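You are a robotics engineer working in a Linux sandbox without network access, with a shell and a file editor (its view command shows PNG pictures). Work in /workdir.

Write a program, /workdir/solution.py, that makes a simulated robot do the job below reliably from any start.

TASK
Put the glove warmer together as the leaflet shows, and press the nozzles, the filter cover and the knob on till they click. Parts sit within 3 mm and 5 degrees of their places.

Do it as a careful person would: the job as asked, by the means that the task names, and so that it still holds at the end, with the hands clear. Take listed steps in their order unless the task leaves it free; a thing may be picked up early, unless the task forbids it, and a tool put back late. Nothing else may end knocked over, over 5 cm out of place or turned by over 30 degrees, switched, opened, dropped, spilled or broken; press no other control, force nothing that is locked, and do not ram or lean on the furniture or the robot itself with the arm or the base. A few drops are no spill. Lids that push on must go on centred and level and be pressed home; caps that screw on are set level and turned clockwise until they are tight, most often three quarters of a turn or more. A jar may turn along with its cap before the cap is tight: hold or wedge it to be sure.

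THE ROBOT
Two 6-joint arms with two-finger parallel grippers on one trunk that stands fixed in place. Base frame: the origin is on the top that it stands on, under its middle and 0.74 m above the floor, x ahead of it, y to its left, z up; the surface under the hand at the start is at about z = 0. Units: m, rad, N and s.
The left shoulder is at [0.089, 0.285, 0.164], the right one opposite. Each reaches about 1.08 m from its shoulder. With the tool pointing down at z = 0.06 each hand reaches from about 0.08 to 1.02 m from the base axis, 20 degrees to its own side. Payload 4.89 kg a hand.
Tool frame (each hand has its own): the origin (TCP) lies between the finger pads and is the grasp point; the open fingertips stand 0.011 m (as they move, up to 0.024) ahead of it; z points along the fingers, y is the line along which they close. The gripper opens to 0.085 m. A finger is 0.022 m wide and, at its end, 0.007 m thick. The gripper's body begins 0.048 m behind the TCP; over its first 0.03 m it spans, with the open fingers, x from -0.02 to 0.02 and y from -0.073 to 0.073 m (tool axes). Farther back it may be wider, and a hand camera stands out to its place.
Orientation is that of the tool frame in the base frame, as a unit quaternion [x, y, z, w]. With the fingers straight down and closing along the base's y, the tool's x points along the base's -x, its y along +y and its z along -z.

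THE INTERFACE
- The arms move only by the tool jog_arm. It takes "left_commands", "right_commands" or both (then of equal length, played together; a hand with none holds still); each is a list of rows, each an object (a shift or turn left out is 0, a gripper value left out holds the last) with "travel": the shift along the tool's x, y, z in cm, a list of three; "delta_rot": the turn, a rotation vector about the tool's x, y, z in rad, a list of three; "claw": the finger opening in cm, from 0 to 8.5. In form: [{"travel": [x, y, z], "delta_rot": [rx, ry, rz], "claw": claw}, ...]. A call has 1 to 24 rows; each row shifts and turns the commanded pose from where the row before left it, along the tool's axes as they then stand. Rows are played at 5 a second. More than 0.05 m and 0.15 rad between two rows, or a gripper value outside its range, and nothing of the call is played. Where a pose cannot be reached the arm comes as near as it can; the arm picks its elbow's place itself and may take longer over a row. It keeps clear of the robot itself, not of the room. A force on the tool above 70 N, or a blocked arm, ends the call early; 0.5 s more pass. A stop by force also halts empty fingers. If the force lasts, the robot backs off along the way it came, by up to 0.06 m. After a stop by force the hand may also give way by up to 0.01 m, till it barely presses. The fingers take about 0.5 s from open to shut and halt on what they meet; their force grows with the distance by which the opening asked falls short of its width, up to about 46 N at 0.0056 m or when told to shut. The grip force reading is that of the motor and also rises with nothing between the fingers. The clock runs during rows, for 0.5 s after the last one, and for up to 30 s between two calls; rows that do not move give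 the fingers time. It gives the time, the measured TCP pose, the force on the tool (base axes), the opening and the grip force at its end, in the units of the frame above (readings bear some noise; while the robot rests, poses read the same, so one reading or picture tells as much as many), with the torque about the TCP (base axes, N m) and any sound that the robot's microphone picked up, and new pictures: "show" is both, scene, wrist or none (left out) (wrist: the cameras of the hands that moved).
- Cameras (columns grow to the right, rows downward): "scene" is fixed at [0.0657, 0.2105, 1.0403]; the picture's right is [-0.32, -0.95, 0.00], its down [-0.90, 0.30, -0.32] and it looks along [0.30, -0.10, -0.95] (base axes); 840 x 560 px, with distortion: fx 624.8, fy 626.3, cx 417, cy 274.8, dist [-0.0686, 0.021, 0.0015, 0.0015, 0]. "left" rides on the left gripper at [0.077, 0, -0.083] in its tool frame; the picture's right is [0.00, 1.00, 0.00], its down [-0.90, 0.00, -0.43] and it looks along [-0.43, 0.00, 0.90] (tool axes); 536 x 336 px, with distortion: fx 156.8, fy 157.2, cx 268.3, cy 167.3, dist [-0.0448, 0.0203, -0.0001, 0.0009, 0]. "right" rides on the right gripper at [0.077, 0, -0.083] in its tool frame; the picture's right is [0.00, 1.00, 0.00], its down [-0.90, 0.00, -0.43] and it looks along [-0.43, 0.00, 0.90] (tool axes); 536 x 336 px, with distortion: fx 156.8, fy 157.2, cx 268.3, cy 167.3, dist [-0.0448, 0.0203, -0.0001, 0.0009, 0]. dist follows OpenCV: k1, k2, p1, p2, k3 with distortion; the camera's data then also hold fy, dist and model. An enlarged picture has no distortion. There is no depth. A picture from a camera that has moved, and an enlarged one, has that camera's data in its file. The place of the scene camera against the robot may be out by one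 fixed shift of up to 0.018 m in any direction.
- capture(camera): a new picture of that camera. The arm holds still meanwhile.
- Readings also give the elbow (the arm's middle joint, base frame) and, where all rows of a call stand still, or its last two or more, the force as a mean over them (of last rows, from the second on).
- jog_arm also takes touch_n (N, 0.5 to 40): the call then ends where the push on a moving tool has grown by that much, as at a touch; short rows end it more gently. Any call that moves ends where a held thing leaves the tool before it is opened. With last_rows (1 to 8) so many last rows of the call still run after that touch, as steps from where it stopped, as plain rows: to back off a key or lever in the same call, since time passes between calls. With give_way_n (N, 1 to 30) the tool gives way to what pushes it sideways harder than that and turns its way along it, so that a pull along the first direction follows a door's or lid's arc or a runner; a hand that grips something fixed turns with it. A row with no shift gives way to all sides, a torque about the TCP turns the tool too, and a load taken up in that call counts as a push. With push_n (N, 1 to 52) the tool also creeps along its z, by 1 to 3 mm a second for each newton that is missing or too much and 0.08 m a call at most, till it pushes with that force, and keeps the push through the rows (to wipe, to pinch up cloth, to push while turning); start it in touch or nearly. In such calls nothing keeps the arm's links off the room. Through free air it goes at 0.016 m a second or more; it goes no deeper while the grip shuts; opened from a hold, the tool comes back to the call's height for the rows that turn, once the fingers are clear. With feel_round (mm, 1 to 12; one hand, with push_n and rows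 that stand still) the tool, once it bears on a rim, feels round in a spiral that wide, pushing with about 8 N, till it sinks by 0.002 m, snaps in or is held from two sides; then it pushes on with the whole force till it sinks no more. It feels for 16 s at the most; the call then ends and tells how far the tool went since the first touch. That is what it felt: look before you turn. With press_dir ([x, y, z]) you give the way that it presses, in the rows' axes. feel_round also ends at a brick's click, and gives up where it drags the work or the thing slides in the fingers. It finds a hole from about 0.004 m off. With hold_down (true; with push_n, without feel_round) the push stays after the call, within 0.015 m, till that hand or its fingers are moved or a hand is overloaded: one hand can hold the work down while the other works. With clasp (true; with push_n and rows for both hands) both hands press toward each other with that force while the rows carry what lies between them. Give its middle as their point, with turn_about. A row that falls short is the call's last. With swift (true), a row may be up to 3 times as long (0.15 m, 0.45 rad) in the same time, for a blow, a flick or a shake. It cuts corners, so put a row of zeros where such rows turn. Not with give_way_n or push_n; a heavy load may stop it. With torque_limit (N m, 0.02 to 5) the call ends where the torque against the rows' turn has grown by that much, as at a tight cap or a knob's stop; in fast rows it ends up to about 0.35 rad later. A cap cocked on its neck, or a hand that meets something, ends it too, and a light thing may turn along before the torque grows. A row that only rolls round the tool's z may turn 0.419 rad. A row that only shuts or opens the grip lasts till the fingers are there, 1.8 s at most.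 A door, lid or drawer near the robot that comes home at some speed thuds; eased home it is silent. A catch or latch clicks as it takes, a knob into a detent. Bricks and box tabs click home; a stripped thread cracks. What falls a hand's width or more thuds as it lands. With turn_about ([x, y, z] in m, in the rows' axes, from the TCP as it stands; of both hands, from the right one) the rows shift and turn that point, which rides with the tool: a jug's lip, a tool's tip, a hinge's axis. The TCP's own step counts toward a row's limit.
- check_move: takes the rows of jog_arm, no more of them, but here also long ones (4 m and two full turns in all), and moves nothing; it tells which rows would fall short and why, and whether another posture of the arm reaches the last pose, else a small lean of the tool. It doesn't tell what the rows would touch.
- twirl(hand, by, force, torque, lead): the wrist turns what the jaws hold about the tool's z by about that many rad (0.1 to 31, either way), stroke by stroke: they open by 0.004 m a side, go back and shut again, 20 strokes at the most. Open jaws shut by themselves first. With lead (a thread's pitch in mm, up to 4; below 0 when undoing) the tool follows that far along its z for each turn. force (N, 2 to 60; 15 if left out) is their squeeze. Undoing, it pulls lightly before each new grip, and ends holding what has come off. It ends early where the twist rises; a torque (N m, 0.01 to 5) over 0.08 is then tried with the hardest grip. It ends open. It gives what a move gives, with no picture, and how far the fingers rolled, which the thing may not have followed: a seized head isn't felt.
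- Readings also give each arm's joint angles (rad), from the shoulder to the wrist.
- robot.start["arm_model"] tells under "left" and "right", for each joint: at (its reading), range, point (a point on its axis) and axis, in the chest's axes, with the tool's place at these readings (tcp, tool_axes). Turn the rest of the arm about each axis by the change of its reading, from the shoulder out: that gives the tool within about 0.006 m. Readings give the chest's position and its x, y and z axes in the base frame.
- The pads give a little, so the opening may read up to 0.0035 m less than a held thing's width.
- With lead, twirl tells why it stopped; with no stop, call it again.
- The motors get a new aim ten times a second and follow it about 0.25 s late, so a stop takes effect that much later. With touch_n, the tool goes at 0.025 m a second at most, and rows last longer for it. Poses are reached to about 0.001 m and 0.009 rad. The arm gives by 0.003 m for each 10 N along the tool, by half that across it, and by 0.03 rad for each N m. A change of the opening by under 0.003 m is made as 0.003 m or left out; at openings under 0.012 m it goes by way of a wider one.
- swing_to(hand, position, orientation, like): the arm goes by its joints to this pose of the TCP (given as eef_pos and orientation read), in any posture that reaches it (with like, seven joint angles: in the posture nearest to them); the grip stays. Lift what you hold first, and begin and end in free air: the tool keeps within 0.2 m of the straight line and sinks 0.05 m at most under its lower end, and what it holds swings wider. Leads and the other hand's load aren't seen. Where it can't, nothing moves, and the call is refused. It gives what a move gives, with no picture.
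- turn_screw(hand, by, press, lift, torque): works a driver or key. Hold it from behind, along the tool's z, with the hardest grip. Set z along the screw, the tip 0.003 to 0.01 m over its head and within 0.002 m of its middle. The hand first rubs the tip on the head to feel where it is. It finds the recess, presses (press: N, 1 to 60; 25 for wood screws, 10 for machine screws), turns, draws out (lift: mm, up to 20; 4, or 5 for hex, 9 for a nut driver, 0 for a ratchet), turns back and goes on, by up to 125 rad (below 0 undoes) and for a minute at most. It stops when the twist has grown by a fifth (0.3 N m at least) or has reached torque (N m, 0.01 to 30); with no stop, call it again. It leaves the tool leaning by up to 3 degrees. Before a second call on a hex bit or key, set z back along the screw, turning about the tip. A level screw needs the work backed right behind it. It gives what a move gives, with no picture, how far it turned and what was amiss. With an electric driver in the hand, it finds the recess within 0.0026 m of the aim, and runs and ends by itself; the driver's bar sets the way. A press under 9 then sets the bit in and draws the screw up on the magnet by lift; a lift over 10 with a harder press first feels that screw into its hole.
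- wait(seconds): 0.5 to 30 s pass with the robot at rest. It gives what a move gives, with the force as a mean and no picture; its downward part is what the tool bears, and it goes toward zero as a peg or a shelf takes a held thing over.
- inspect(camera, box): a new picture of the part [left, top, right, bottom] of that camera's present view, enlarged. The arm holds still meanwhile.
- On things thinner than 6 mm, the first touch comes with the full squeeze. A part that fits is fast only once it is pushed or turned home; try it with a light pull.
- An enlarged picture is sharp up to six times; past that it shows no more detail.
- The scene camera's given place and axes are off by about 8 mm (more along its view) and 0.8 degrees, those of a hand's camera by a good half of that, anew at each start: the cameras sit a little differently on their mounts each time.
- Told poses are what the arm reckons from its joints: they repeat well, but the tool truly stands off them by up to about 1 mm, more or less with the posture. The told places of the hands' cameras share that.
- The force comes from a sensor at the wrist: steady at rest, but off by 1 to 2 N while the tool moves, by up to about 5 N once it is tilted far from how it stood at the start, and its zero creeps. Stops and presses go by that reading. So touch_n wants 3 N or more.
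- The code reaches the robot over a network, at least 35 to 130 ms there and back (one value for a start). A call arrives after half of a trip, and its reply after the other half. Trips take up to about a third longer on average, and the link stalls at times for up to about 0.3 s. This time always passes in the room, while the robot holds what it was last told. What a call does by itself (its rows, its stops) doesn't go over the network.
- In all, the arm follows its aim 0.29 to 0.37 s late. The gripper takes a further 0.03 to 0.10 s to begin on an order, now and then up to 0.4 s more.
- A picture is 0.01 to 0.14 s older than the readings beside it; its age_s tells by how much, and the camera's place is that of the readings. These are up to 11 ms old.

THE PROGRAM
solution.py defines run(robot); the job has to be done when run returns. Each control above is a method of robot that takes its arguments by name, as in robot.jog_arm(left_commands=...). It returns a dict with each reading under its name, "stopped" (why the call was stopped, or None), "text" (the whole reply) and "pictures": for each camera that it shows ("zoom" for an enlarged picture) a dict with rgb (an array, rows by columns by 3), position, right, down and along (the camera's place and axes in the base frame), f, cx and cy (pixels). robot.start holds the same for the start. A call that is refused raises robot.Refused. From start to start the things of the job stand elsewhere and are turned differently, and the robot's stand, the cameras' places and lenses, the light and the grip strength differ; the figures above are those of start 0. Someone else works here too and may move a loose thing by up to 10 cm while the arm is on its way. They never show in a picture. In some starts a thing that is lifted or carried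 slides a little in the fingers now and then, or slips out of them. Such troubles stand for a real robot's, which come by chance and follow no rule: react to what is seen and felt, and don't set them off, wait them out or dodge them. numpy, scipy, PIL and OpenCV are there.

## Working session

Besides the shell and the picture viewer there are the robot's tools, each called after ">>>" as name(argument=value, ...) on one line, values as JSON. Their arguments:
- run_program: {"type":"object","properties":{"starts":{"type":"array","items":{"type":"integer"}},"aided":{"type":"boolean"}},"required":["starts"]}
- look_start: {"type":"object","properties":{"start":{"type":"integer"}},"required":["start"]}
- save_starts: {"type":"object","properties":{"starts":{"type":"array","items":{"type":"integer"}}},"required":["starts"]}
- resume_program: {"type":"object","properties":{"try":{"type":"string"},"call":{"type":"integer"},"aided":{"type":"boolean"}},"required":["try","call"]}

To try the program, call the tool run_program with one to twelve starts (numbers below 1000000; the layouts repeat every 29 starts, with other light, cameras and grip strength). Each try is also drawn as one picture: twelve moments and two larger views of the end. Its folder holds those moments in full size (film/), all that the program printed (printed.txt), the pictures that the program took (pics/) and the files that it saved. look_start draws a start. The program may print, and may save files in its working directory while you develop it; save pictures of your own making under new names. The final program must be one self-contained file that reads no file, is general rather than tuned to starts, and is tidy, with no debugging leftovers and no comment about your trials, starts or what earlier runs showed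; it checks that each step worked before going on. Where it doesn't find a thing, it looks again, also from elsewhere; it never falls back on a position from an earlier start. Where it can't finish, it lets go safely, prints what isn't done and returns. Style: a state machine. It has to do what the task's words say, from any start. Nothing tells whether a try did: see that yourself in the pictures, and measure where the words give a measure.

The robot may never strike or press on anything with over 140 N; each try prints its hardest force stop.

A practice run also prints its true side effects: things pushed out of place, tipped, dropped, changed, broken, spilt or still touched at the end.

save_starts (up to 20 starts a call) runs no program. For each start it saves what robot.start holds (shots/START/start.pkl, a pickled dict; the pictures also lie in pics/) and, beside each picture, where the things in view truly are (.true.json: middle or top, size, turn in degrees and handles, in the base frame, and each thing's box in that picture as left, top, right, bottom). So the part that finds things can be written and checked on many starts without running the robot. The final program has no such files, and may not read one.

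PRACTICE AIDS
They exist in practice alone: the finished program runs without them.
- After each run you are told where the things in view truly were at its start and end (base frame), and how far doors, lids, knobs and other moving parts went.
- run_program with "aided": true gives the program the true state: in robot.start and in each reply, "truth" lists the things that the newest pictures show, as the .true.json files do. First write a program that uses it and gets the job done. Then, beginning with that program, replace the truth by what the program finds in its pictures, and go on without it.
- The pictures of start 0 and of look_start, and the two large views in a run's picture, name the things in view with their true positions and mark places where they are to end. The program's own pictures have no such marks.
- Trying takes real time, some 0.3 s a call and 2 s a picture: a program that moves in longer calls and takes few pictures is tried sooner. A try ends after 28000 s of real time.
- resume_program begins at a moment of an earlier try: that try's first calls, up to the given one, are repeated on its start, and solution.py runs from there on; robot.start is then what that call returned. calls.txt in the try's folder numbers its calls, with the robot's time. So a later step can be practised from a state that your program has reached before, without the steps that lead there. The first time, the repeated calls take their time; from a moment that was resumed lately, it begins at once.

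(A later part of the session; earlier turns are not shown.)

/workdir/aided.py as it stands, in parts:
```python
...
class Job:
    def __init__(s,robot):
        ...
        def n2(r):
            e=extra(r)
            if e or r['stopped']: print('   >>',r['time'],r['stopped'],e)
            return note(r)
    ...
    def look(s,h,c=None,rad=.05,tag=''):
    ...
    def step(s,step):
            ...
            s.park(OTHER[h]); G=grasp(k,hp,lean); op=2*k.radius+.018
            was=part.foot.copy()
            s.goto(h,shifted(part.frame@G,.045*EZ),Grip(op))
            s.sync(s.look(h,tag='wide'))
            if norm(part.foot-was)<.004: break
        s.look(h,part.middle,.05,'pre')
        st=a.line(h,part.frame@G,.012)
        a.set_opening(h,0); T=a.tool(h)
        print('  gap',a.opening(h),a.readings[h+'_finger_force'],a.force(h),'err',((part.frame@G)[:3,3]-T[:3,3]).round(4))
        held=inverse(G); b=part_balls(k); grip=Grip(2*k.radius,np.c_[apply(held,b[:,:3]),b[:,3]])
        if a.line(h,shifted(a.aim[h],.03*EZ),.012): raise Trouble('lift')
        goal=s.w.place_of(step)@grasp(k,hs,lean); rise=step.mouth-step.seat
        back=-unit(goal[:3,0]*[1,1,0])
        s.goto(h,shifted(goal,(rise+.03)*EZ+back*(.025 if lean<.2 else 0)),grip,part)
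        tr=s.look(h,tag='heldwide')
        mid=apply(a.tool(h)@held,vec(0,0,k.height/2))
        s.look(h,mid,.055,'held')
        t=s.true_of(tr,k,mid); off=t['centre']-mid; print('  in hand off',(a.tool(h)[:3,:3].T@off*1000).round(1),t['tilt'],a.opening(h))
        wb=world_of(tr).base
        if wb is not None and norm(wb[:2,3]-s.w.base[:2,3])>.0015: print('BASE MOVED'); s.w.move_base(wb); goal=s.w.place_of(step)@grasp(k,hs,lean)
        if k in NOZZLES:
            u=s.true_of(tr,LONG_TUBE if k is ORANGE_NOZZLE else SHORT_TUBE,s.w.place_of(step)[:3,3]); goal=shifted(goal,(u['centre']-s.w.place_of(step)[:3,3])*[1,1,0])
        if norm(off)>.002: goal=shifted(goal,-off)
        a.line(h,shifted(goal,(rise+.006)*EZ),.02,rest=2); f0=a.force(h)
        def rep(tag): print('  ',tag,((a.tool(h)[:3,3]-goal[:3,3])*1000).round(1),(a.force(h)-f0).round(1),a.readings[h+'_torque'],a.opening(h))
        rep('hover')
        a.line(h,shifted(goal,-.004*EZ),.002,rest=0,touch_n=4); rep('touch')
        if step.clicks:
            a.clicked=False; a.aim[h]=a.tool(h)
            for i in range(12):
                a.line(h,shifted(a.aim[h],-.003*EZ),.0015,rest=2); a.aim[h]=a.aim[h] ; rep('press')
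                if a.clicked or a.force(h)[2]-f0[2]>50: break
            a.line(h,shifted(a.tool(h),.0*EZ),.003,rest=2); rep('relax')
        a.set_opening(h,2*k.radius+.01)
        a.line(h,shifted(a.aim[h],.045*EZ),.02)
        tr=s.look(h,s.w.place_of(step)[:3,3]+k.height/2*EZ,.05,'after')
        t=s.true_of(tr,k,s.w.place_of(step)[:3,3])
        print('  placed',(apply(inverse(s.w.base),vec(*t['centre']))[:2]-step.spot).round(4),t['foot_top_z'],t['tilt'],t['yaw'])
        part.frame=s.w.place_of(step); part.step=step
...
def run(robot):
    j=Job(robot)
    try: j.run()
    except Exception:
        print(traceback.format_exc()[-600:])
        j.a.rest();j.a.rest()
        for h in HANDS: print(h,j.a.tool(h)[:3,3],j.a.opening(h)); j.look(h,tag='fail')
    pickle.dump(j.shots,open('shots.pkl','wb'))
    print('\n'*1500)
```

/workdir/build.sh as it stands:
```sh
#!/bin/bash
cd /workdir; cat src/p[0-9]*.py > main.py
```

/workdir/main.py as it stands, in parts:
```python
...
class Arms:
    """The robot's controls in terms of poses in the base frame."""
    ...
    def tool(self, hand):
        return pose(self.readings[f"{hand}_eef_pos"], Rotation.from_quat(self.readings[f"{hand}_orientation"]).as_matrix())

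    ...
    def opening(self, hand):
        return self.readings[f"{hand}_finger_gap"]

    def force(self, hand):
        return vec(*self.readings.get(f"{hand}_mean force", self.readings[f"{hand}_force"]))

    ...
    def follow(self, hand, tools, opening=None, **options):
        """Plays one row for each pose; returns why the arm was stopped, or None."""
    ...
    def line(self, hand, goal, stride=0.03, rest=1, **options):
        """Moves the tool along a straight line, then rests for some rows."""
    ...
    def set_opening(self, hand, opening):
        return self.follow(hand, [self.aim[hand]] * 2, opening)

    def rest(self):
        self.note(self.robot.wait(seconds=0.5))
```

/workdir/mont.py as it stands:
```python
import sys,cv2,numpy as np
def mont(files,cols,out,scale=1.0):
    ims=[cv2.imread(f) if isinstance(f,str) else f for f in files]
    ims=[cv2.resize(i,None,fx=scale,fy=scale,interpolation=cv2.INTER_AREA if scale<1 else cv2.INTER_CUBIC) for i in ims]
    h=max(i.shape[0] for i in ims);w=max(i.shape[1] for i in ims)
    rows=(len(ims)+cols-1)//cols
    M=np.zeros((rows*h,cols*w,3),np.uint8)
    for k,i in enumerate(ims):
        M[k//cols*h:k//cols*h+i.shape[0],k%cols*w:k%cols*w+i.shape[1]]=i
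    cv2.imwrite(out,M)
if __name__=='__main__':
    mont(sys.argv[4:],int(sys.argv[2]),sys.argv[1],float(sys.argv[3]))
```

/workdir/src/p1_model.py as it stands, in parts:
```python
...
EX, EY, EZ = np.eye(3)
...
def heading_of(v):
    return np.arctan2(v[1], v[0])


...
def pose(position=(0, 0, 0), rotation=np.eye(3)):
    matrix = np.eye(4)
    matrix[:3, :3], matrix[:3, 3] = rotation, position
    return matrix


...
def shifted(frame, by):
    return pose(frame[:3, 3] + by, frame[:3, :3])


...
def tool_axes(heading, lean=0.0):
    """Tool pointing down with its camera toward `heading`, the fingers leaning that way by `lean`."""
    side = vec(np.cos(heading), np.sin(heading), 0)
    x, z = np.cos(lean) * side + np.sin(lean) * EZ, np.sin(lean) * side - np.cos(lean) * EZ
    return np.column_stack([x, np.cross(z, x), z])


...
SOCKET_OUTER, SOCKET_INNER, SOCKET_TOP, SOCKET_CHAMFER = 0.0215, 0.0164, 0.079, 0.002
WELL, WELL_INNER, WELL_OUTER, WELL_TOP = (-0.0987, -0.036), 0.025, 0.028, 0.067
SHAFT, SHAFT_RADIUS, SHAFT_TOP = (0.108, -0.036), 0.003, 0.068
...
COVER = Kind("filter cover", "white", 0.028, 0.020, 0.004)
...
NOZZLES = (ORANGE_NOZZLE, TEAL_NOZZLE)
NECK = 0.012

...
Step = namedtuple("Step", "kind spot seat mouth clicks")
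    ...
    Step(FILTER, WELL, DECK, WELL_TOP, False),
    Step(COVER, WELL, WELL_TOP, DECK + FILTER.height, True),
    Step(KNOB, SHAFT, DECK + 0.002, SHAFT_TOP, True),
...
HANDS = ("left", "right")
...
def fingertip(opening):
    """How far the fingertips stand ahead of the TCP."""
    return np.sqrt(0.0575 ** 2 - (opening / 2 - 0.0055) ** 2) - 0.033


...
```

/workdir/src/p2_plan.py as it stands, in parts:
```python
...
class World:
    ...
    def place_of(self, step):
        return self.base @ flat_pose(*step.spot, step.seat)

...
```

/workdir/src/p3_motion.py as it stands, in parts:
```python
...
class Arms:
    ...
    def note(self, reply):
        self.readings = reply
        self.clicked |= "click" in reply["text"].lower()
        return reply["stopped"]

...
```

```bash
cd /workdir; ls runs; grep -v '^$' runs/011_start4/printed.txt
```

```text
003_start1
004_start4
005_start4
006_start4
007_start7
008_start19
009_start4
010_start19
010_start20
010_start4
010_start8
011_start4
air filter left [ 30. 260. 170.] 0.012 0.006 t 11.2
  gap 0.0451 40.6 [ 0.   -0.14  0.33] err [ 0.0008  0.0008 -0.0008]
  in hand off [-1.   0.2 -0.1] 0 0.0451
   hover [ 0.2 -0.2 18.7] [0. 0. 0.] [-0.14, 0.04, 0.02] 0.0451
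   >> 32.4 stopped in row 5 (left hand): the force on the tool changed by as much as was asked; the commanded pose now lies on the row's line, as far along as the tool got {'stopped in row 5 (left hand)': "the force on the tool changed by as much as was asked; the commanded pose now lies on the row's line, as far along as the tool got"}
   touch [ 0.5 -0.  14.4] [-0.2  0.5  1. ] [-0.16, -0.03, -0.01] 0.0451
  placed [-0.0019  0.0005] [0.055, 0.083] 0 -175.0
filter cover left [ 10. 290. 240.] 0.008 0.007 t 35.2
  gap 0.0556 40.5 [ 0.2  -0.48  0.38] err [0.0008 0.0001 0.0012]
  in hand off [-0.1  0.1 -1.2] 0 0.0556
   hover [-0.3  0.1 21.6] [0. 0. 0.] [0.06, 0.08, -0.03] 0.0556
   >> 58.5 stopped in row 12 (left hand): the force on the tool changed by as much as was asked; the commanded pose now lies on the row's line, as far along as the tool got {'stopped in row 12 (left hand)': "the force on the tool changed by as much as was asked; the commanded pose now lies on the row's line, as far along as the tool got"}
   touch [-0.5 -0.4  2. ] [-0.4 -0.   1. ] [0.05, -0.05, -0.02] 0.0556
   press [ 0.1 -0.4  1.7] [-1.4  0.5  9.8] [0.03, -0.02, -0.02] 0.0556
   >> 61.9 None {'heard': 'snap'}
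   press [0.7 1.6 0.7] [ 0.2  5.5 16.2] [-0.05, 0.04, -0.04] 0.0556
   press [0.7 1.6 0.6] [-2.8  9.6 25.2] [0.07, 0.04, -0.02] 0.0556
   press [ 1.1  1.4 -0.8] [-3.2  9.5 30.2] [0.13, 0.09, -0.09] 0.0556
   press [ 1.8  1.4 -3.1] [-4.6 10.4 32.2] [0.06, 0.13, -0.1] 0.0556
   press [ 1.9  1.2 -4.2] [-6.1 11.  37. ] [0.08, 0.2, -0.11] 0.0556
   press [ 2.   1.2 -4.2] [-9.5 12.3 48.1] [0.08, 0.19, -0.1] 0.0556
   press [ 2.   1.1 -4.2] [-12.   13.3  57.5] [0.24, 0.2, 0.17] 0.0556
   relax [ 2.1  1.  -4.4] [-5.3  9.4 46.6] [-0.72, 0.43, -0.09] 0.0556
  placed [-0.0017  0.0015] [0.069, 0.089] 0 -128.0
timer knob right [  0. 310. 310.] 0.005 0.006 t 77.3
  gap 0.0315 40.9 [-0.01 -0.3   0.77] err [-0.0009  0.      0.0003]
  in hand off [ 0.8  0.  -0. ] 0 0.0315
   hover [ 0.5 -0.3 16.4] [0. 0. 0.] [-0.04, 0.16, 0.0] 0.0315
   >> 99.3 stopped in row 10 (right hand): the force on the tool changed by as much as was asked; the commanded pose now lies on the row's line, as far along as the tool got {'stopped in row 10 (right hand)': "the force on the tool changed by as much as was asked; the commanded pose now lies on the row's line, as far along as the tool got"}
   touch [0.8 0.3 1. ] [-0.9  0.4  1.3] [-0.06, 0.01, 0.0] 0.0315
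   press [0.9 0.6 0.9] [-1.6 -0.7  8.5] [-0.11, 0.09, 0.0] 0.0315
   press [1.  0.6 0.8] [-4.4 -0.2 15.8] [-0.12, 0.08, 0.0] 0.0315
   press [1.  0.6 0.7] [-5.8 -2.1 23.7] [-0.15, 0.14, 0.0] 0.0315
   press [ 1.1  0.5 -0.3] [-6.1 -2.8 28.6] [-0.13, 0.09, -0.01] 0.0315
   press [ 1.1  1.2 -2.9] [-4.6 -2.7 28.2] [-0.09, 0.16, 0.0] 0.0315
   press [ 1.3  1.8 -6.2] [-3.7 -1.7 26.8] [-0.06, 0.02, -0.05] 0.0315
   press [ 1.3  1.8 -6.2] [-6.  -1.4 35.1] [-0.16, 0.4, -0.06] 0.0315
   press [ 1.3  1.9 -6.2] [-7.  -2.1 42.6] [-0.57, -0.3, 0.21] 0.0315
   press [ 1.3  2.  -6.2] [-8.  -3.8 49.6] [-0.28, 0.65, 0.11] 0.0315
   press [ 1.4  2.  -6.2] [-8.1 -4.6 56.4] [-0.56, -0.15, 0.23] 0.0315
   relax [ 1.4  2.  -6.2] [-7.9 -4.9 56.8] [-0.38, 0.49, 0.07] 0.0315
  placed [-0.0007  0.0009] [0.058, 0.078] 0 -74.0
drip tray left [ 10. 180. 180.] 0.011 0.006 t 121.4
  gap 0.05 40.8 [-0.08 -0.04 -0.26] err [-0.0001  0.0004  0.0002]
  in hand off [-0.2  0.  -0.7] 0 0.05
   hover [0.2 0.  9.3] [0. 0. 0.] [0.04, 0.0, -0.01] 0.05
   >> 144.8 stopped in row 8 (left hand): the force on the tool changed by as much as was asked; the commanded pose now lies on the row's line, as far along as the tool got {'stopped in row 8 (left hand)': "the force on the tool changed by as much as was asked; the commanded pose now lies on the row's line, as far along as the tool got"}
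   touch [ 0.4 -0.2  0.1] [-0.1  0.2  1.6] [-0.07, -0.01, 0.0] 0.05
  placed [0.0002 0.0008] [0.055, 0.075] 0 -79.0
long tube left [  0. 290. 230.] 0.012 0.012 t 147.7
  gap 0.0309 40.9 [-0.05 -0.46  0.45] err [ 0.0007 -0.0009  0.001 ]
  in hand off [-0.3 -0.1  2.2] 0 0.0304
   hover [ 0.3  0.9 30. ] [0. 0. 0.] [0.06, 0.01, 0.0] 0.0304
   >> 166.2 stopped in row 18 (left hand): the force on the tool changed by as much as was asked; the commanded pose now lies on the row's line, as far along as the tool got {'stopped in row 18 (left hand)': "the force on the tool changed by as much as was asked; the commanded pose now lies on the row's line, as far along as the tool got"}
   touch [ 0.5  0.9 -0.1] [-0.5 -0.1  1.8] [0.03, -0.06, 0.0] 0.0304
  placed [-0.0004  0.0008] [0.055, 0.209] 0 -137.0
long tube left [  0. 290. 230.] 0.012 0.012 t 169.0
  gap 0.0309 40.8 [-0.15 -0.28  0.33] err [-0.0001 -0.0001 -0.0011]
  in hand off [ 0.9 -0.   0.6] 0 0.0309
   hover [-0.3 -0.8 30.2] [0. 0. 0.] [-0.03, 0.08, 0.0] 0.0309
   >> 185.9 stopped in row 18 (left hand): the force on the tool changed by as much as was asked; the commanded pose now lies on the row's line, as far along as the tool got {'stopped in row 18 (left hand)': "the force on the tool changed by as much as was asked; the commanded pose now lies on the row's line, as far along as the tool got"}
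   touch [ 0.3 -0.9  1. ] [ 0.6 -0.9  1.8] [0.05, -0.07, -0.01] 0.0309
  placed [0.0003 0.0008] [0.055, 0.209] 0 -139.0
short tube left [ 10. 300. 220.] 0.012 0.012 t 188.7
  gap 0.0315 41.2 [-0.04 -0.41 -0.01] err [ 0.0004 -0.001   0.0002]
  in hand off [-0.6  0.1  0. ] 0 0.0315
   hover [-1.1  0.8 29.9] [0. 0. 0.] [0.09, 0.07, 0.0] 0.0315
   >> 207.7 stopped in row 17 (left hand): the force on the tool changed by as much as was asked; the commanded pose now lies on the row's line, as far along as the tool got {'stopped in row 17 (left hand)': "the force on the tool changed by as much as was asked; the commanded pose now lies on the row's line, as far along as the tool got"}
   touch [-0.6  0.9  1.6] [ 0.9  0.1 -0.4] [-0.11, -0.18, 0.0] 0.0315
  placed [-0.0002 -0.0004] [0.055, 0.154] 0 -158.0
short tube left [ 30. 270. 290.] 0.012 0.012 t 210.5
  gap 0.0315 40.6 [ 0.11 -0.61  0.44] err [ 0.0021  0.0004 -0.0019]
  in hand off [-3.   0.5  0.5] 0 0.0315
   hover [-1.2 -0.5 31.5] [0. 0. 0.] [0.1, -0.01, -0.01] 0.0315
   >> 227.0 stopped in row 8 (left hand): the force on the tool changed by as much as was asked; the commanded pose now lies on the row's line, as far along as the tool got {'stopped in row 8 (left hand)': "the force on the tool changed by as much as was asked; the commanded pose now lies on the row's line, as far along as the tool got"}
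   touch [-0.7 -0.2 21.2] [ 0.1  0.5 -0.3] [0.03, 0.03, 0.0] 0.0315
  placed [-0.     0.001] [0.055, 0.154] 0 -58.0
orange nozzle left [  0. 220. 240.] 0.012 0.007 t 229.8
  gap 0.0376 40.5 [0.14 0.13 0.3 ] err [ 0.0006  0.0008 -0.0009]
  in hand off [ 0.9 -0.2  0.6] 0 0.0376
   hover [-1.  -0.5 17.7] [0. 0. 0.] [0.08, 0.1, 0.0] 0.0376
   >> 249.3 stopped in row 9 (left hand): the force on the tool changed by as much as was asked; the commanded pose now lies on the row's line, as far along as the tool got {'stopped in row 9 (left hand)': "the force on the tool changed by as much as was asked; the commanded pose now lies on the row's line, as far along as the tool got"}
   touch [-0.4 -0.6  6.4] [-0.3  0.   0. ] [0.05, 0.01, 0.0] 0.0376
   press [ 0.  -0.6  6.3] [-0.2  0.5  5.4] [0.0, 0.06, -0.01] 0.0376
   press [ 0.5 -0.6  4.5] [-1.3  0.6  9.9] [0.06, -0.02, 0.0] 0.0376
   press [ 0.1 -0.8  3.9] [-1.   0.9 14.4] [0.17, -0.06, 0.0] 0.0376
   press [ 0.  -0.4  2.9] [-1.2  1.1 20. ] [0.07, 0.0, -0.01] 0.0376
   >> 257.8 None {'heard': 'snap'}
   press [-0.1 -0.7 -1.1] [-0.4  1.2 17.4] [0.1, 0.05, 0.01] 0.0376
   press [ 0.1 -0.7 -1.1] [-1.3  2.2 25.9] [0.21, 0.25, 0.0] 0.0376
   press [ 0.2 -0.5 -1.2] [-2.6  1.8 33.6] [0.18, 0.23, -0.02] 0.0376
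   press [ 0.8 -0.6 -1.4] [-3.3  1.3 41. ] [0.11, 0.23, -0.02] 0.0376
   press [ 1.1 -1.3 -2.3] [-3.1  2.1 44.7] [0.16, 0.03, -0.04] 0.0376
   press [ 1.  -1.2 -5.5] [-2.4  3.  44.4] [0.06, 0.06, -0.05] 0.0376
   press [ 1.  -1.2 -8.2] [-2.1  2.8 44.4] [0.11, 0.08, -0.09] 0.0376
   press [  1.4  -1.4 -11.4] [-2.5  2.  44.4] [0.17, 0.04, -0.09] 0.0376
   relax [  1.4  -1.4 -11.4] [-2.7  2.3 44.4] [0.19, 0.05, -0.04] 0.0376
  placed [0.0003 0.0008] [0.195, 0.255] 0 -58.0
orange nozzle right [  0. 290. 310.] 0.012 0.007 t 274.7
  gap 0.038 40.7 [ 0.57 -0.2   1.05] err [-0.0002 -0.001  -0.0014]
  in hand off [1.3 0.7 1. ] 0 0.038
   hover [ 1.4  0.7 18.3] [0. 0. 0.] [-0.07, 0.14, 0.0] 0.038
   >> 297.5 stopped in row 9 (right hand): the force on the tool changed by as much as was asked; the commanded pose now lies on the row's line, as far along as the tool got {'stopped in row 9 (right hand)': "the force on the tool changed by as much as was asked; the commanded pose now lies on the row's line, as far along as the tool got"}
   touch [0.7 0.8 6.9] [-0.4  0.  -1. ] [0.0, 0.05, 0.01] 0.038
   press [0.9 1.1 6.8] [-0.3  0.1  4.4] [-0.09, 0.07, -0.01] 0.038
   press [1.5 0.8 5.6] [-1.2  0.5  9. ] [-0.05, 0.12, -0.01] 0.038
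   press [1.5 1.1 5.1] [-1.2 -0.1 13.6] [-0.12, 0.09, 0.01] 0.038
   press [1.6 1.1 4. ] [-2.2 -0.5 19.2] [-0.07, 0.08, 0.0] 0.038
   press [1.1 1.2 3. ] [-1.8 -1.  22.3] [-0.09, 0.14, 0.02] 0.038
   >> 307.6 None {'heard': 'snap'}
   press [ 1.5  1.6 -0.5] [-1.8 -1.1 22.3] [-0.12, 0.07, 0.0] 0.038
   press [ 1.4  1.3 -0.6] [-2.2 -0.9 26.5] [-0.2, 0.15, 0.0] 0.038
   press [ 1.6  1.5 -0.7] [-3.1 -2.1 35.8] [-0.34, 0.29, -0.01] 0.038
   press [ 1.7  1.7 -0.8] [-3.  -2.  40.2] [-0.26, 0.22, -0.02] 0.038
   press [ 2.5  2.3 -1.9] [-2.1 -1.6 43.7] [-0.17, 0.17, -0.03] 0.0376
   press [ 2.7  2.5 -4.9] [-1.8 -2.  43.9] [-0.1, 0.17, -0.03] 0.0376
   press [ 2.6  2.7 -8.1] [-2.2 -2.3 44. ] [-0.14, 0.0, -0.02] 0.0376
   relax [ 3.1  2.8 -8.2] [-2.7 -2.5 41.7] [-0.3, 0.11, -0.03] 0.0376
  placed [-0.0004  0.0008] [0.195, 0.255] 0 -58.0
teal nozzle left [ 10. 230. 300.] 0.008 0.006 t 322.9
  gap 0.038 41.3 [-0.03 -0.17  0.07] err [ 0.001  -0.0007  0.0012]
  in hand off [-0.8 -0.5 -1.9] 1 0.038
   hover [-0.5  0.2 18.6] [0. 0. 0.] [0.02, -0.03, 0.0] 0.038
   >> 353.5 stopped in row 9 (left hand): the force on the tool changed by as much as was asked; the commanded pose now lies on the row's line, as far along as the tool got {'stopped in row 9 (left hand)': "the force on the tool changed by as much as was asked; the commanded pose now lies on the row's line, as far along as the tool got"}
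   touch [-0.5 -0.   5.5] [ 0.3 -0.1  0.4] [0.03, 0.02, -0.02] 0.038
   press [-0.1 -0.2  5. ] [-0.2 -0.7  5.8] [0.04, 0.0, -0.01] 0.038
   press [ 0.4 -0.3  3.4] [-0.9 -1.1 10.5] [0.05, 0.03, -0.01] 0.038
   press [0.7 0.3 1.2] [-1.5 -1.  12.8] [0.06, -0.03, 0.0] 0.038
   >> 360.4 None {'heard': 'snap'}
   press [ 0.6  0.1 -1.4] [-1.3 -1.2 13.8] [-0.02, 0.03, 0.0] 0.038
   press [ 1.  -0.1 -1.7] [-2.2 -1.  22.2] [-0.2, 0.09, -0.02] 0.038
   press [ 1.3  0.2 -1.5] [-3.2 -1.3 28.2] [-0.06, 0.11, 0.0] 0.038
   press [ 1.6  0.4 -3.5] [-3.2 -1.1 32.8] [0.01, 0.04, 0.0] 0.0376
   press [ 1.6  0.3 -6. ] [-3.3 -1.4 34.1] [0.04, 0.02, -0.01] 0.0376
   press [  1.6   0.5 -11.4] [-2.  -0.4 27.5] [0.02, 0.07, -0.04] 0.0376
   press [  1.8   0.6 -11.4] [-3.3 -1.1 36.8] [0.01, 0.11, -0.01] 0.0376
   press [  2.3   0.7 -13.1] [-4.4 -1.1 40.9] [0.08, 0.04, -0.02] 0.0376
   press [  2.6   0.8 -19.5] [-1.7 -0.7 30.4] [0.02, 0.09, -0.07] 0.0372
   relax [  3.    1.  -19.5] [-4.4 -2.2 32.5] [-0.01, 0.15, -0.02] 0.0372
  placed [0.0002 0.0019] [0.14, 0.188] 0 -6.0
teal nozzle right [  0.  10. 320.] 0.008 0.007 t 378.5
  gap 0.0376 40.6 [-0.21 -0.17  0.55] err [0.0012 0.0006 0.0007]
  in hand off [-0.5  0.  -1.1] 0 0.0376
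   hover [-1.  -0.2 16.5] [0. 0. 0.] [-0.04, 0.04, -0.02] 0.0376
   >> 401.9 stopped in row 9 (right hand): the force on the tool changed by as much as was asked; the commanded pose now lies on the row's line, as far along as the tool got {'stopped in row 9 (right hand)': "the force on the tool changed by as much as was asked; the commanded pose now lies on the row's line, as far along as the tool got"}
   touch [-0.8  0.1  5.2] [0.  0.4 0.6] [-0.07, -0.01, -0.03] 0.0376
   press [-0.5  0.2  4.8] [-0.2 -0.5  4.4] [-0.03, 0.02, -0.02] 0.0376
   press [-0.4 -0.2  3.6] [-0.3 -0.9  9.8] [-0.08, -0.08, -0.01] 0.0376
   press [-0.3 -0.1  2.6] [ 0.4 -1.5 13.7] [-0.03, 0.01, -0.03] 0.0376
   press [-0.3  0.   1.8] [-0.4 -2.5 19.2] [-0.06, 0.01, -0.02] 0.0376
   press [-0.1  0.2  0.8] [-1.5 -3.8 24.3] [-0.05, -0.01, -0.01] 0.0376
   >> 412.2 None {'heard': 'snap'}
   press [ 0.2  0.1 -3.1] [-1.2 -3.4 22.8] [-0.11, 0.14, -0.02] 0.0376
   press [ 0.2  0.1 -3.2] [-1.9 -4.4 29.2] [-0.21, 0.23, -0.02] 0.0376
   press [ 0.5  0.4 -3.3] [-2.4 -5.1 36.2] [-0.19, 0.15, -0.01] 0.0376
   press [ 0.3  0.4 -8.5] [ 0.6 -4.3 31.9] [0.02, 0.06, -0.08] 0.0372
   press [ 0.4  0.5 -8.5] [-0.5 -5.5 37.5] [-0.07, 0.1, -0.04] 0.0372
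   press [ 0.5  0.7 -8.6] [-1.3 -6.4 42.7] [-0.09, 0.15, -0.03] 0.0372
   press [  1.    1.1 -15.8] [-1.1 -1.6 33.9] [-0.08, 0.06, -0.09] 0.0372
   relax [  1.    1.1 -15.8] [-0.9 -1.2 33.1] [-0.13, 0.04, -0.04] 0.0372
  placed [-0.      0.0006] [0.14, 0.188] 0 -126.0
```

View /workdir/runs/011_start4/film.png

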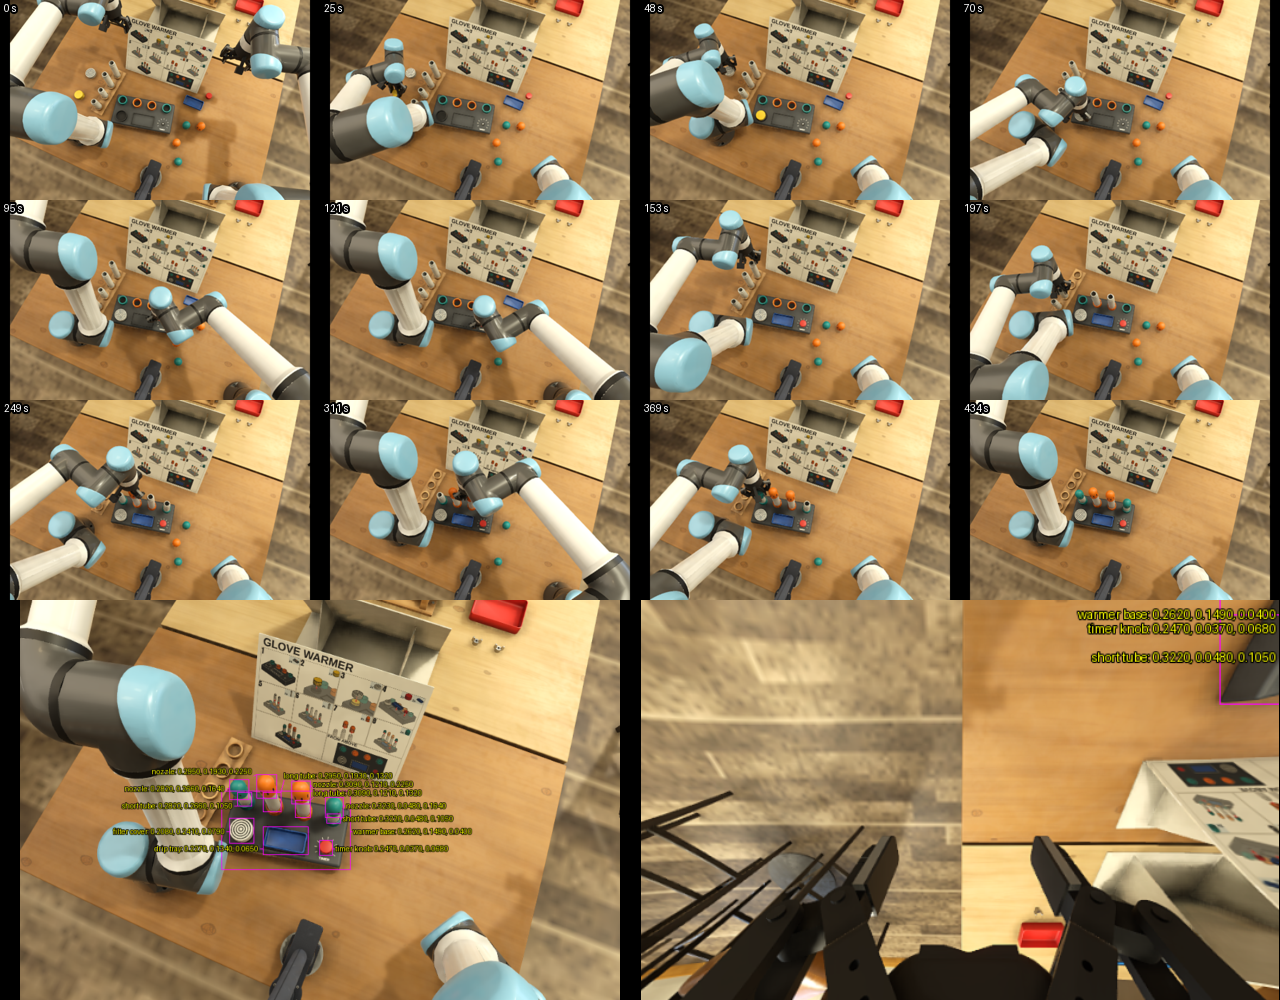

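```bash
cd /workdir; cat > sv.py <<'E'
import sys,pickle,cv2
from mont import mont
S=pickle.load(open(sys.argv[1],'rb'))
if len(sys.argv)<3:
    print([(i,s['tag'],s.get('step')) for i,s in enumerate(S)])
else:
    ids=[int(a) for a in sys.argv[4:]]
    mont([S[i]['pic']['rgb'][...,::-1].copy() for i in ids],int(sys.argv[2]),'w/a.png',float(sys.argv[3]))
E
python3 sv.py runs/011_start4/shots.pkl; python3 sv.py runs/011_start4/shots.pkl 3 1 14 15 16 17 18 10 12 13 5; ls pics w; ls runs/003_start1/pics | head -30
```

```text
[(0, 'survey', None), (1, 'survey2', None), (2, 'survey', None), (3, 'survey2', None), (4, 'wide', 0), (5, 'pre', 0), (6, 'heldwide', 0), (7, 'held', 0), (8, 'after', 0), (9, 'wide', 1), (10, 'pre', 1), (11, 'heldwide', 1), (12, 'held', 1), (13, 'after', 1), (14, 'wide', 2), (15, 'pre', 2), (16, 'heldwide', 2), (17, 'held', 2), (18, 'after', 2), (19, 'wide', 3), (20, 'pre', 3), (21, 'heldwide', 3), (22, 'held', 3), (23, 'after', 3), (24, 'wide', 4), (25, 'pre', 4), (26, 'heldwide', 4), (27, 'held', 4), (28, 'after', 4), (29, 'wide', 5), (30, 'pre', 5), (31, 'heldwide', 5), (32, 'held', 5), (33, 'after', 5), (34, 'wide', 6), (35, 'pre', 6), (36, 'heldwide', 6), (37, 'held', 6), (38, 'after', 6), (39, 'wide', 7), (40, 'pre', 7), (41, 'heldwide', 7), (42, 'held', 7), (43, 'after', 7), (44, 'wide', 8), (45, 'pre', 8), (46, 'heldwide', 8), (47, 'held', 8), (48, 'after', 8), (49, 'wide', 9), (50, 'pre', 9), (51, 'heldwide', 9), (52, 'held', 9), (53, 'after', 9), (54, 'wide', 10), (55, 'pre', 10), (56, 'heldwide', 10), (57, 'held', 10), (58, 'after', 10), (59, 'wide', 11), (60, 'pre', 11), (61, 'heldwide', 11), (62, 'held', 11), (63, 'after', 11)]
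pics:

w:
a.png
b.png
000_left.json
000_left.png
000_right.json
000_right.png
000_scene.json
000_scene.png
```

View /workdir/w/a.png

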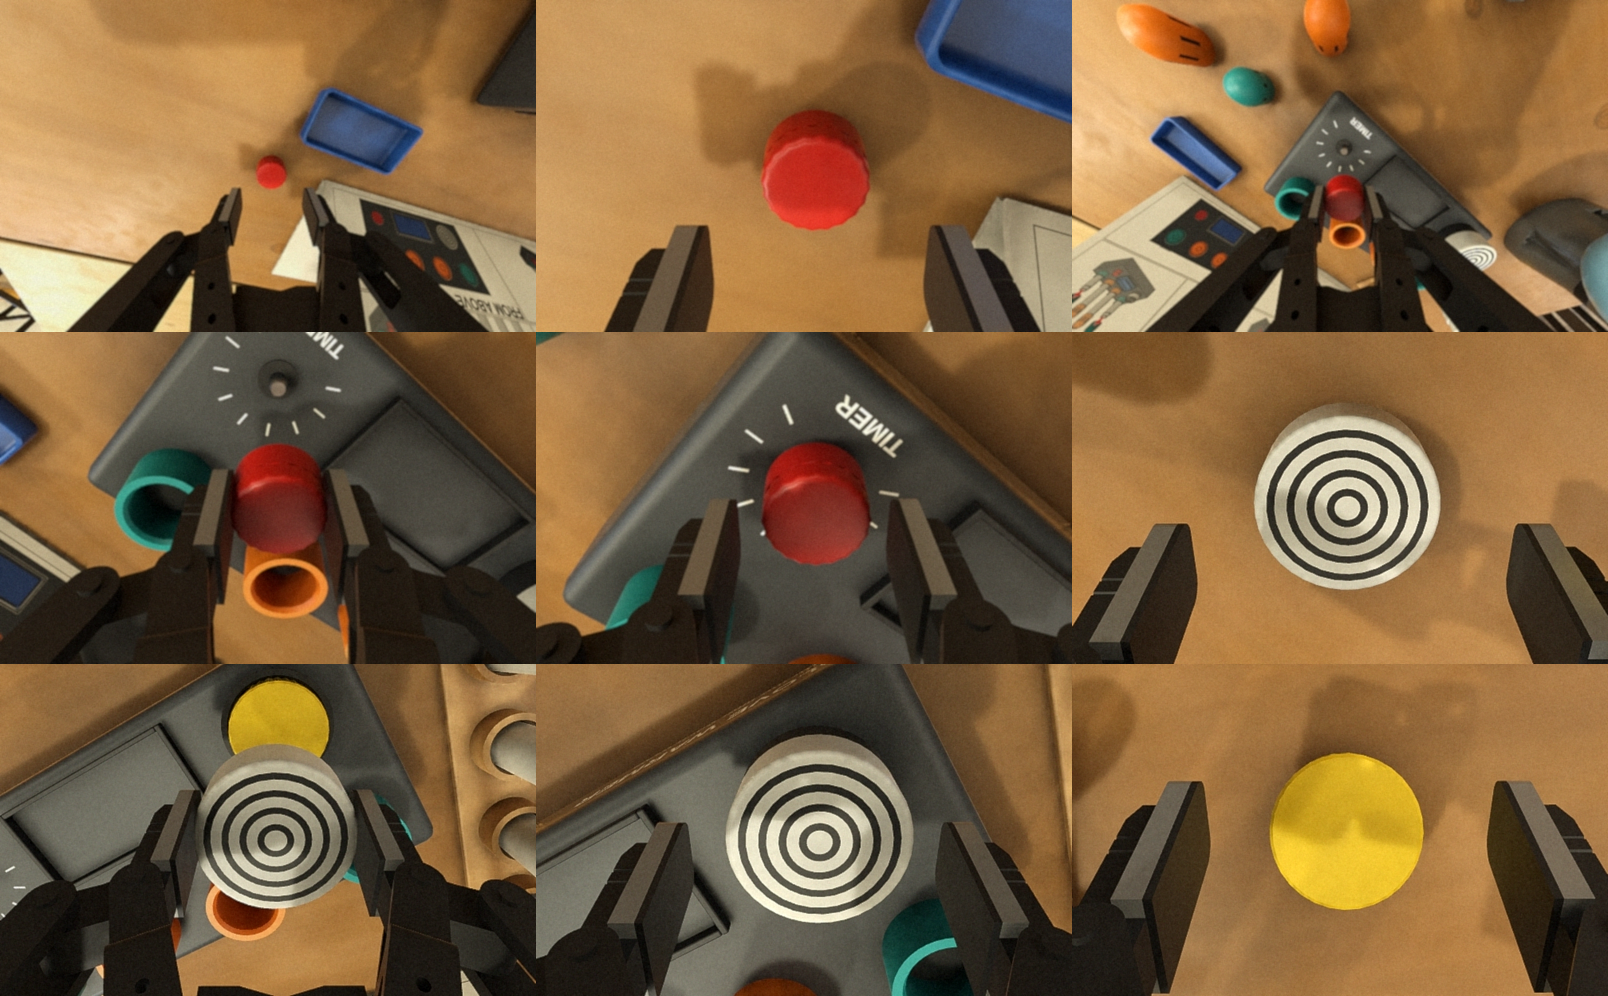

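```bash
cd /workdir; sed -n '55,85p' runs/011_start4/calls.txt | cut -c1-150; cat > solution.py <<'E'
import sys
sys.path.insert(0,'/workdir')
from aided import *
def run(robot):
    a=Arms(robot); h='right'
    a.rest()
    print(a.tool(h)[:3,3])
    a.set_opening(h,0); print(a.opening(h))
    T=a.aim[h].copy(); T[:3,3]=(.247,.037,.078+fingertip(0)+.004)
    a.line(h,T,.01,rest=2); f0=a.force(h)
    st=a.line(h,shifted(T,-.008*EZ),.002,rest=0,touch_n=4); print(a.tool(h)[:3,3],fingertip(0),a.force(h)-f0); print(a.readings['text'])
    for i in range(12):
        a.line(h,shifted(a.aim[h],-.0015*EZ),.0015,rest=2) if 0 else None
        goal=shifted(a.aim[h],-.0015*EZ); a.follow(h,[goal]*3); a.aim[h]=goal
        print(a.tool(h)[:3,3],a.force(h)-f0,a.readings.get('heard'))
        if a.readings.get('heard') or (a.force(h)-f0)[2]>60: break
    print(a.readings['text'])
    a.line(h,shifted(a.tool(h),.03*EZ),.01)
    print(robot.capture(camera=h)['truth'])
E
```

```text
55 95.0 s jog_arm
56 95.0 s inspect
57 95.1 s inspect
58 96.7 s jog_arm
59 99.3 s jog_arm
60 101.0 s jog_arm
61 102.7 s jog_arm
62 104.4 s jog_arm
63 106.1 s jog_arm
64 107.8 s jog_arm
65 109.5 s jog_arm
66 111.2 s jog_arm
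67 112.9 s jog_arm
68 114.6 s jog_arm
69 116.3 s jog_arm
70 117.6 s jog_arm
71 119.8 s jog_arm
72 121.4 s jog_arm
73 121.5 s inspect
74 126.4 s jog_arm
75 131.9 s jog_arm
76 133.0 s jog_arm
77 133.1 s inspect
78 133.2 s inspect
79 134.9 s jog_arm
80 136.4 s jog_arm
81 137.9 s jog_arm
82 141.0 s jog_arm
83 141.1 s inspect
84 141.2 s inspect
85 142.7 s jog_arm
```

>>> resume_program(try="011_start4", call=73, aided=true)

```text
start 4: the program ran to its end; ended at 140 s after 15 calls; force stops 0; side effects: none; picture: runs/012_start4/film.png
truly, at the start (base frame, m): warmer base middle [0.261, 0.149, 0.04], turned -79.0 degrees; short tube middle [0.215, 0.386, 0.056], turned -94.0 degrees; long tube middle [0.413, 0.371, 0.083], turned -94.0 degrees; long tube middle [0.347, 0.376, 0.083], turned -94.0 degrees; short tube middle [0.281, 0.381, 0.056], turned -94.0 degrees; air filter middle [0.232, 0.515, 0.014], turned -91.0 degrees; drip tray middle [0.419, -0.068, 0.01], turned -92.0 degrees; nozzle middle [0.111, -0.095, 0.024], turned -122.0 degrees; nozzle middle [0.191, -0.056, 0.03], turned -62.0 degrees; nozzle middle [0.312, -0.141, 0.03], turned -90.0 degrees; nozzle middle [0.291, -0.072, 0.024], turned -77.0 degrees; filter cover middle [0.37, 0.519, 0.01], turned -68.0 degrees; timer knob middle [0.484, -0.132, 0.01], turned -111.0 degrees; leaflet middle [0.569, 0.142, 0.133], turned -89.0 degrees; tube holder middle [0.314, 0.379, 0.011], turned -94.0 degrees; leaflet middle [0.851, 0.15, 0.133], turned 90.0 degrees
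truly, at the end (base frame, m): warmer base middle [0.261, 0.149, 0.04], turned -79.0 degrees; short tube middle [0.215, 0.386, 0.056], turned -94.0 degrees; long tube middle [0.413, 0.371, 0.083], turned -94.0 degrees; long tube middle [0.347, 0.376, 0.083], turned -94.0 degrees; short tube middle [0.281, 0.381, 0.056], turned -94.0 degrees; drip tray middle [0.419, -0.068, 0.01], turned -92.0 degrees; nozzle middle [0.111, -0.095, 0.024], turned -122.0 degrees; nozzle middle [0.191, -0.056, 0.03], turned -62.0 degrees; nozzle middle [0.312, -0.141, 0.03], turned -90.0 degrees; nozzle middle [0.291, -0.072, 0.024], turned -77.0 degrees; filter cover middle [0.208, 0.241, 0.079], turned -128.0 degrees; timer knob middle [0.247, 0.036, 0.067], turned -77.0 degrees; leaflet middle [0.569, 0.142, 0.133], turned -89.0 degrees; tube holder middle [0.314, 0.379, 0.011], turned -94.0 degrees
_mean force: [-5.1, -8.27, 32.92]
right_torque: [-0.27, 0.29, 0.02]
right_finger_gap: 0.0
right_finger_force: 30.4
right_joint angles: [0.909, 0.157, 0.0, 2.077, 2.232, 1.573, 0.016]
right_elbow: [0.0951, -0.363, 0.5839]
right joints allow a turn about the tool's z of: [2.967, -2.967]
chest position: [0.0, 0.0001, 0.1642]
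chest axes: [[1.0, 0.0, 0.0003], [0.0, 1.0, 0.0], [-0.0003, 0.0, 1.0]]
heard: snap
[{'name': 'warmer base', 'centre': [0.261, 0.149, 0.04], 'size': [0.3, 0.152, 0.079], 'yaw': -79.0, 'tilt': 0, 'foot_top_z': [0.0, 0.079]}, {'name': 'short tube', 'centre': [0.215, 0.386, 0.056], 'size': [0.032, 0.03, 0.099], 'yaw': -94.0, 'tilt': 0, 'foot_top_z': [0.006, 0.105]}, {'name': 'long tube', 'centre': [0.413, 0.371, 0.083], 'size': [0.032, 0.03, 0.154], 'yaw': -94.0, 'tilt': 0, 'foot_top_z': [0.006, 0.16]}, {'name': 'long tube', 'centre': [0.347, 0.376, 0.083], 'size': [0.032, 0.03, 0.154], 'yaw': -94.0, 'tilt': 0, 'foot_top_z': [0.006, 0.16]}, {'name': 'short tube', 'centre': [0.281, 0.381, 0.056], 'size': [0.032, 0.03, 0.099], 'yaw': -94.0, 'tilt': 0, 'foot_top_z': [0.006, 0.105]}, {'name': 'air filter', 'centre': [0.207, 0.24, 0.069], 'size': [0.046, 0.046, 0.028], 'yaw': -175.0, 'tilt': 0, 'foot_top_z': [0.055, 0.083]}, {'name': 'drip tray', 'centre': [0.419, -0.068, 0.01], 'size': [0.1, 0.05, 0.02], 'yaw': -92.0, 'tilt': 0, 'foot_top_z': [0.0, 0.02]}, {'name': 'nozzle', 'centre': [0.111, -0.095, 0.024], 'size': [0.038, 0.038, 0.048], 'yaw': -122.0, 'tilt': 0, 'foot_top_z': [0.0, 0.048]}, {'name': 'nozzle', 'centre': [0.191, -0.056, 0.03], 'size': [0.038, 0.038, 0.06], 'yaw': -62.0, 'tilt': 0, 'foot_top_z': [0.0, 0.06]}, {'name': 'nozzle', 'centre': [0.312, -0.141, 0.03], 'size': [0.038, 0.038, 0.06], 'yaw': -90.0, 'tilt': 0, 'foot_top_z': [0.0, 0.06]}, {'name': 'nozzle', 'centre': [0.291, -0.072, 0.024], 'size': [0.038, 0.038, 0.048], 'yaw': -77.0, 'tilt': 0, 'foot_top_z': [0.0, 0.048]}, {'name': 'filter cover', 'centre': [0.208, 0.241, 0.079], 'size': [0.056, 0.056, 0.02], 'yaw': -128.0, 'tilt': 0, 'foot_top_z': [0.069, 0.089]}, {'name': 'timer knob', 'centre': [0.247, 0.036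, 0.067], 'size': [0.032, 0.032, 0.02], 'yaw': -77.0, 'tilt': 0, 'foot_top_z': [0.057, 0.077]}, {'name': 'leaflet', 'centre': [0.569, 0.142, 0.133], 'size': [0.42, 0.193, 0.265], 'yaw': -89.0, 'tilt': 0, 'foot_top_z': [0.0, 0.265]}, {'name': 'tube holder', 'centre': [0.314, 0.379, 0.011], 'size': [0.07, 0.27, 0.022], 'yaw': -94.0, 'tilt': 0, 'foot_top_z': [0.0, 0.022]}]
```

```bash
cd /workdir; grep -v '^$' runs/012_start4/printed.txt | cut -c1-250 | head -60
```

```text
[0.2473 0.0361 0.1004]
0.0
[0.247  0.0367 0.1017] 0.02423635208501674 [ 0.37 -0.06  0.93]
time: 126.3
left_eef_pos: [0.7, 0.4192, 0.4206]
left_orientation: [0.002, 1.0, 0.0, 0.002]
left_force: [0.0, -0.3, -0.6]
left_torque: [0.05, 0.0, -0.01]
left_finger_gap: 0.0853
left_finger_force: 0.0
left_joint angles: [-0.209, 0.349, 0.0, 0.965, 1.319, 1.569, -0.213]
left_elbow: [0.2041, 0.4442, 0.563]
right_eef_pos: [0.247, 0.0367, 0.1017]
right_orientation: [-0.431, 0.902, -0.001, 0.001]
right_force: [0.1, 0.2, 1.2]
right_torque: [-0.01, 0.07, 0.01]
right_finger_gap: 0.0
right_finger_force: 30.8
right_joint angles: [0.908, 0.154, 0.0, 2.077, 2.232, 1.573, 0.016]
right_elbow: [0.0939, -0.364, 0.5841]
right joints allow a turn about the tool's z of: [2.967, -2.967]
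chest position: [0.0, 0.0001, 0.1642]
chest axes: [[1.0, 0.0, 0.0], [0.0, 1.0, 0.0], [0.0, 0.0, 1.0]]
stopped in row 5 (right hand): the force on the tool changed by as much as was asked; the commanded pose now lies on the row's line, as far along as the tool got
[0.2471 0.0367 0.1017] [ 0.24 -0.33  2.96] None
[0.2472 0.0368 0.1016] [-0.6  -1.52  8.21] None
[0.2472 0.0368 0.1015] [-1.07 -2.16 10.86] None
[0.2472 0.0368 0.1015] [-1.96 -3.38 15.88] None
[0.2472 0.0369 0.1014] [-2.41 -3.94 18.59] None
[0.2471 0.0369 0.1014] [-3.19 -5.05 23.46] None
[0.2472 0.0369 0.1013] [-3.57 -5.78 26.37] None
[0.2472 0.0369 0.1012] [-4.24 -6.71 31.1 ] None
[0.2468 0.0368 0.1005] [-4.83 -8.53 32.65] snap
time: 138.1
left_eef_pos: [0.6999, 0.4191, 0.4208]
left_orientation: [0.002, 1.0, 0.0, 0.003]
left_force: [0.1, 0.2, -0.5]
left_mean force: [-0.01, 0.05, -0.6]
left_torque: [-0.02, 0.0, -0.01]
left_finger_gap: 0.0853
left_finger_force: 0.1
left_joint angles: [-0.209, 0.349, 0.0, 0.965, 1.319, 1.569, -0.213]
left_elbow: [0.2041, 0.4442, 0.563]
right_eef_pos: [0.2468, 0.0368, 0.1005]
right_orientation: [-0.431, 0.902, -0.002, 0.0]
right_force: [-5.2, -8.6, 33.1]
right_mean force: [-5.1, -8.27, 32.92]
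right_torque: [-0.27, 0.29, 0.02]
right_finger_gap: 0.0
right_finger_force: 30.4
right_joint angles: [0.909, 0.157, 0.0, 2.077, 2.232, 1.573, 0.016]
right_elbow: [0.0951, -0.363, 0.5839]
right joints allow a turn about the tool's z of: [2.967, -2.967]
chest position: [0.0, 0.0001, 0.1642]
chest axes: [[1.0, 0.0, 0.0003], [0.0, 1.0, 0.0], [-0.0003, 0.0, 1.0]]
heard: snap
[{'name': 'warmer base', 'centre': [0.261, 0.149, 0.04], 'size': [0.3, 0.152, 0.079], 'yaw': -79.0, 'tilt': 0, 'foot_top_z': [0.0, 0.079]}, {'name': 'short tube', 'centre': [0.215, 0.386, 0.056], 'size': [0.032, 0.03, 0.099], 'yaw': -94.0, 'tilt': 0,
```

```bash
cd /workdir; python3 - <<'E'
p='src/p1_model.py'; s=open(p).read()
s=s.replace("NECK = 0.012","NECK = 0.014").replace("Step(COVER, WELL, WELL_TOP,","Step(COVER, WELL, WELL_TOP + 0.002,").replace("(-0.0987, -0.036)","(-0.0995, -0.0355)")
open(p,'w').write(s)
p='src/p3_motion.py'; s=open(p).read()
s=s.replace('''"click" in reply["text"].lower()''','''any(sound in str(reply.get("heard")) for sound in ("snap", "click"))''')
open(p,'w').write(s)
p='aided.py'; s=open(p).read()
s=s.replace("if e or r['stopped']: print('   >>',r['time'],r['stopped'],e)","if r.get('heard') or r['stopped'] and 'as much as was asked' not in r['stopped']: print('   >>',r['time'],r['stopped'],r.get('heard'))")
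a=s.index("        if step.clicks:\n"); b=s.index("        a.set_opening(h,2*k.radius+.01)")
s=s[:a]+'''        def press(lim,deep):
            g=a.tool(h); z0=g[2,3]
            for i in range(30):
                g=shifted(g,-.002*EZ); a.follow(h,[g]*2); a.aim[h]=g
                if a.clicked or a.force(h)[2]-f0[2]>lim or z0-a.tool(h)[2,3]>deep: break
            rep('press'); a.line(h,shifted(a.tool(h),.0*EZ),.003,rest=2)
        if step.clicks:
            a.clicked=False; press(35,.011 if k in NOZZLES else .003)
'''+s[b:]
s=s.replace('''        tr=s.look(h,s.w.place_of(step)[:3,3]+k.height/2*EZ,.05,'after')''','''        if step.clicks and not a.clicked:
            print('  top press')
            T=pose(s.w.place_of(step)[:3,3]+(k.height+fingertip(0)+.011)*EZ,tool_axes(heading_of(goal[:3,0]),0))
            a.line(h,shifted(T,.03*EZ)); a.set_opening(h,0); a.line(h,T,rest=2); f0=a.force(h)
            a.line(h,shifted(T,-.014*EZ),.002,rest=0,touch_n=4); press(55,.01); a.line(h,shifted(a.aim[h],.03*EZ),.02); a.set_opening(h,.06)
        tr=s.look(h,s.w.place_of(step)[:3,3]+k.height/2*EZ,.05,'after')''')
s=s.replace("a.line(h,shifted(goal,-.004*EZ),.002,rest=0,touch_n=4); rep('touch')","a.line(h,shifted(goal,-.004*EZ),.002,rest=0,touch_n=4); rep('touch')\n        if (a.tool(h)-goal)[2,3]>(.009 if k in NOZZLES else .003):\n            a.line(h,shifted(goal,-.004*EZ),.002,rest=0,touch_n=7); rep('touch2')")
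s=s.replace("        rep('hover')\n","")
s=s.replace("print('  gap',a.opening(h),a.readings[h+'_finger_force'],a.force(h),'err',((part.frame@G)[:3,3]-T[:3,3]).round(4))","print('  gap',a.opening(h),a.readings[h+'_finger_force'],a.force(h))")
s=s.replace("for h in HANDS: print(h,j.a.tool(h)[:3,3],j.a.opening(h)); j.look(h,tag='fail')","for h in HANDS: print(h,j.a.tool(h)[:3,3],j.a.opening(h)); print([(t['name'],t['centre'],t['tilt']) for t in j.look(h,tag='fail') if t['tilt']>3])")
open(p,'w').write(s)
E
./build.sh; cat > solution.py <<'E'
import sys
sys.path.insert(0,'/workdir')
from aided import run
E
```

```text
(no output)
```

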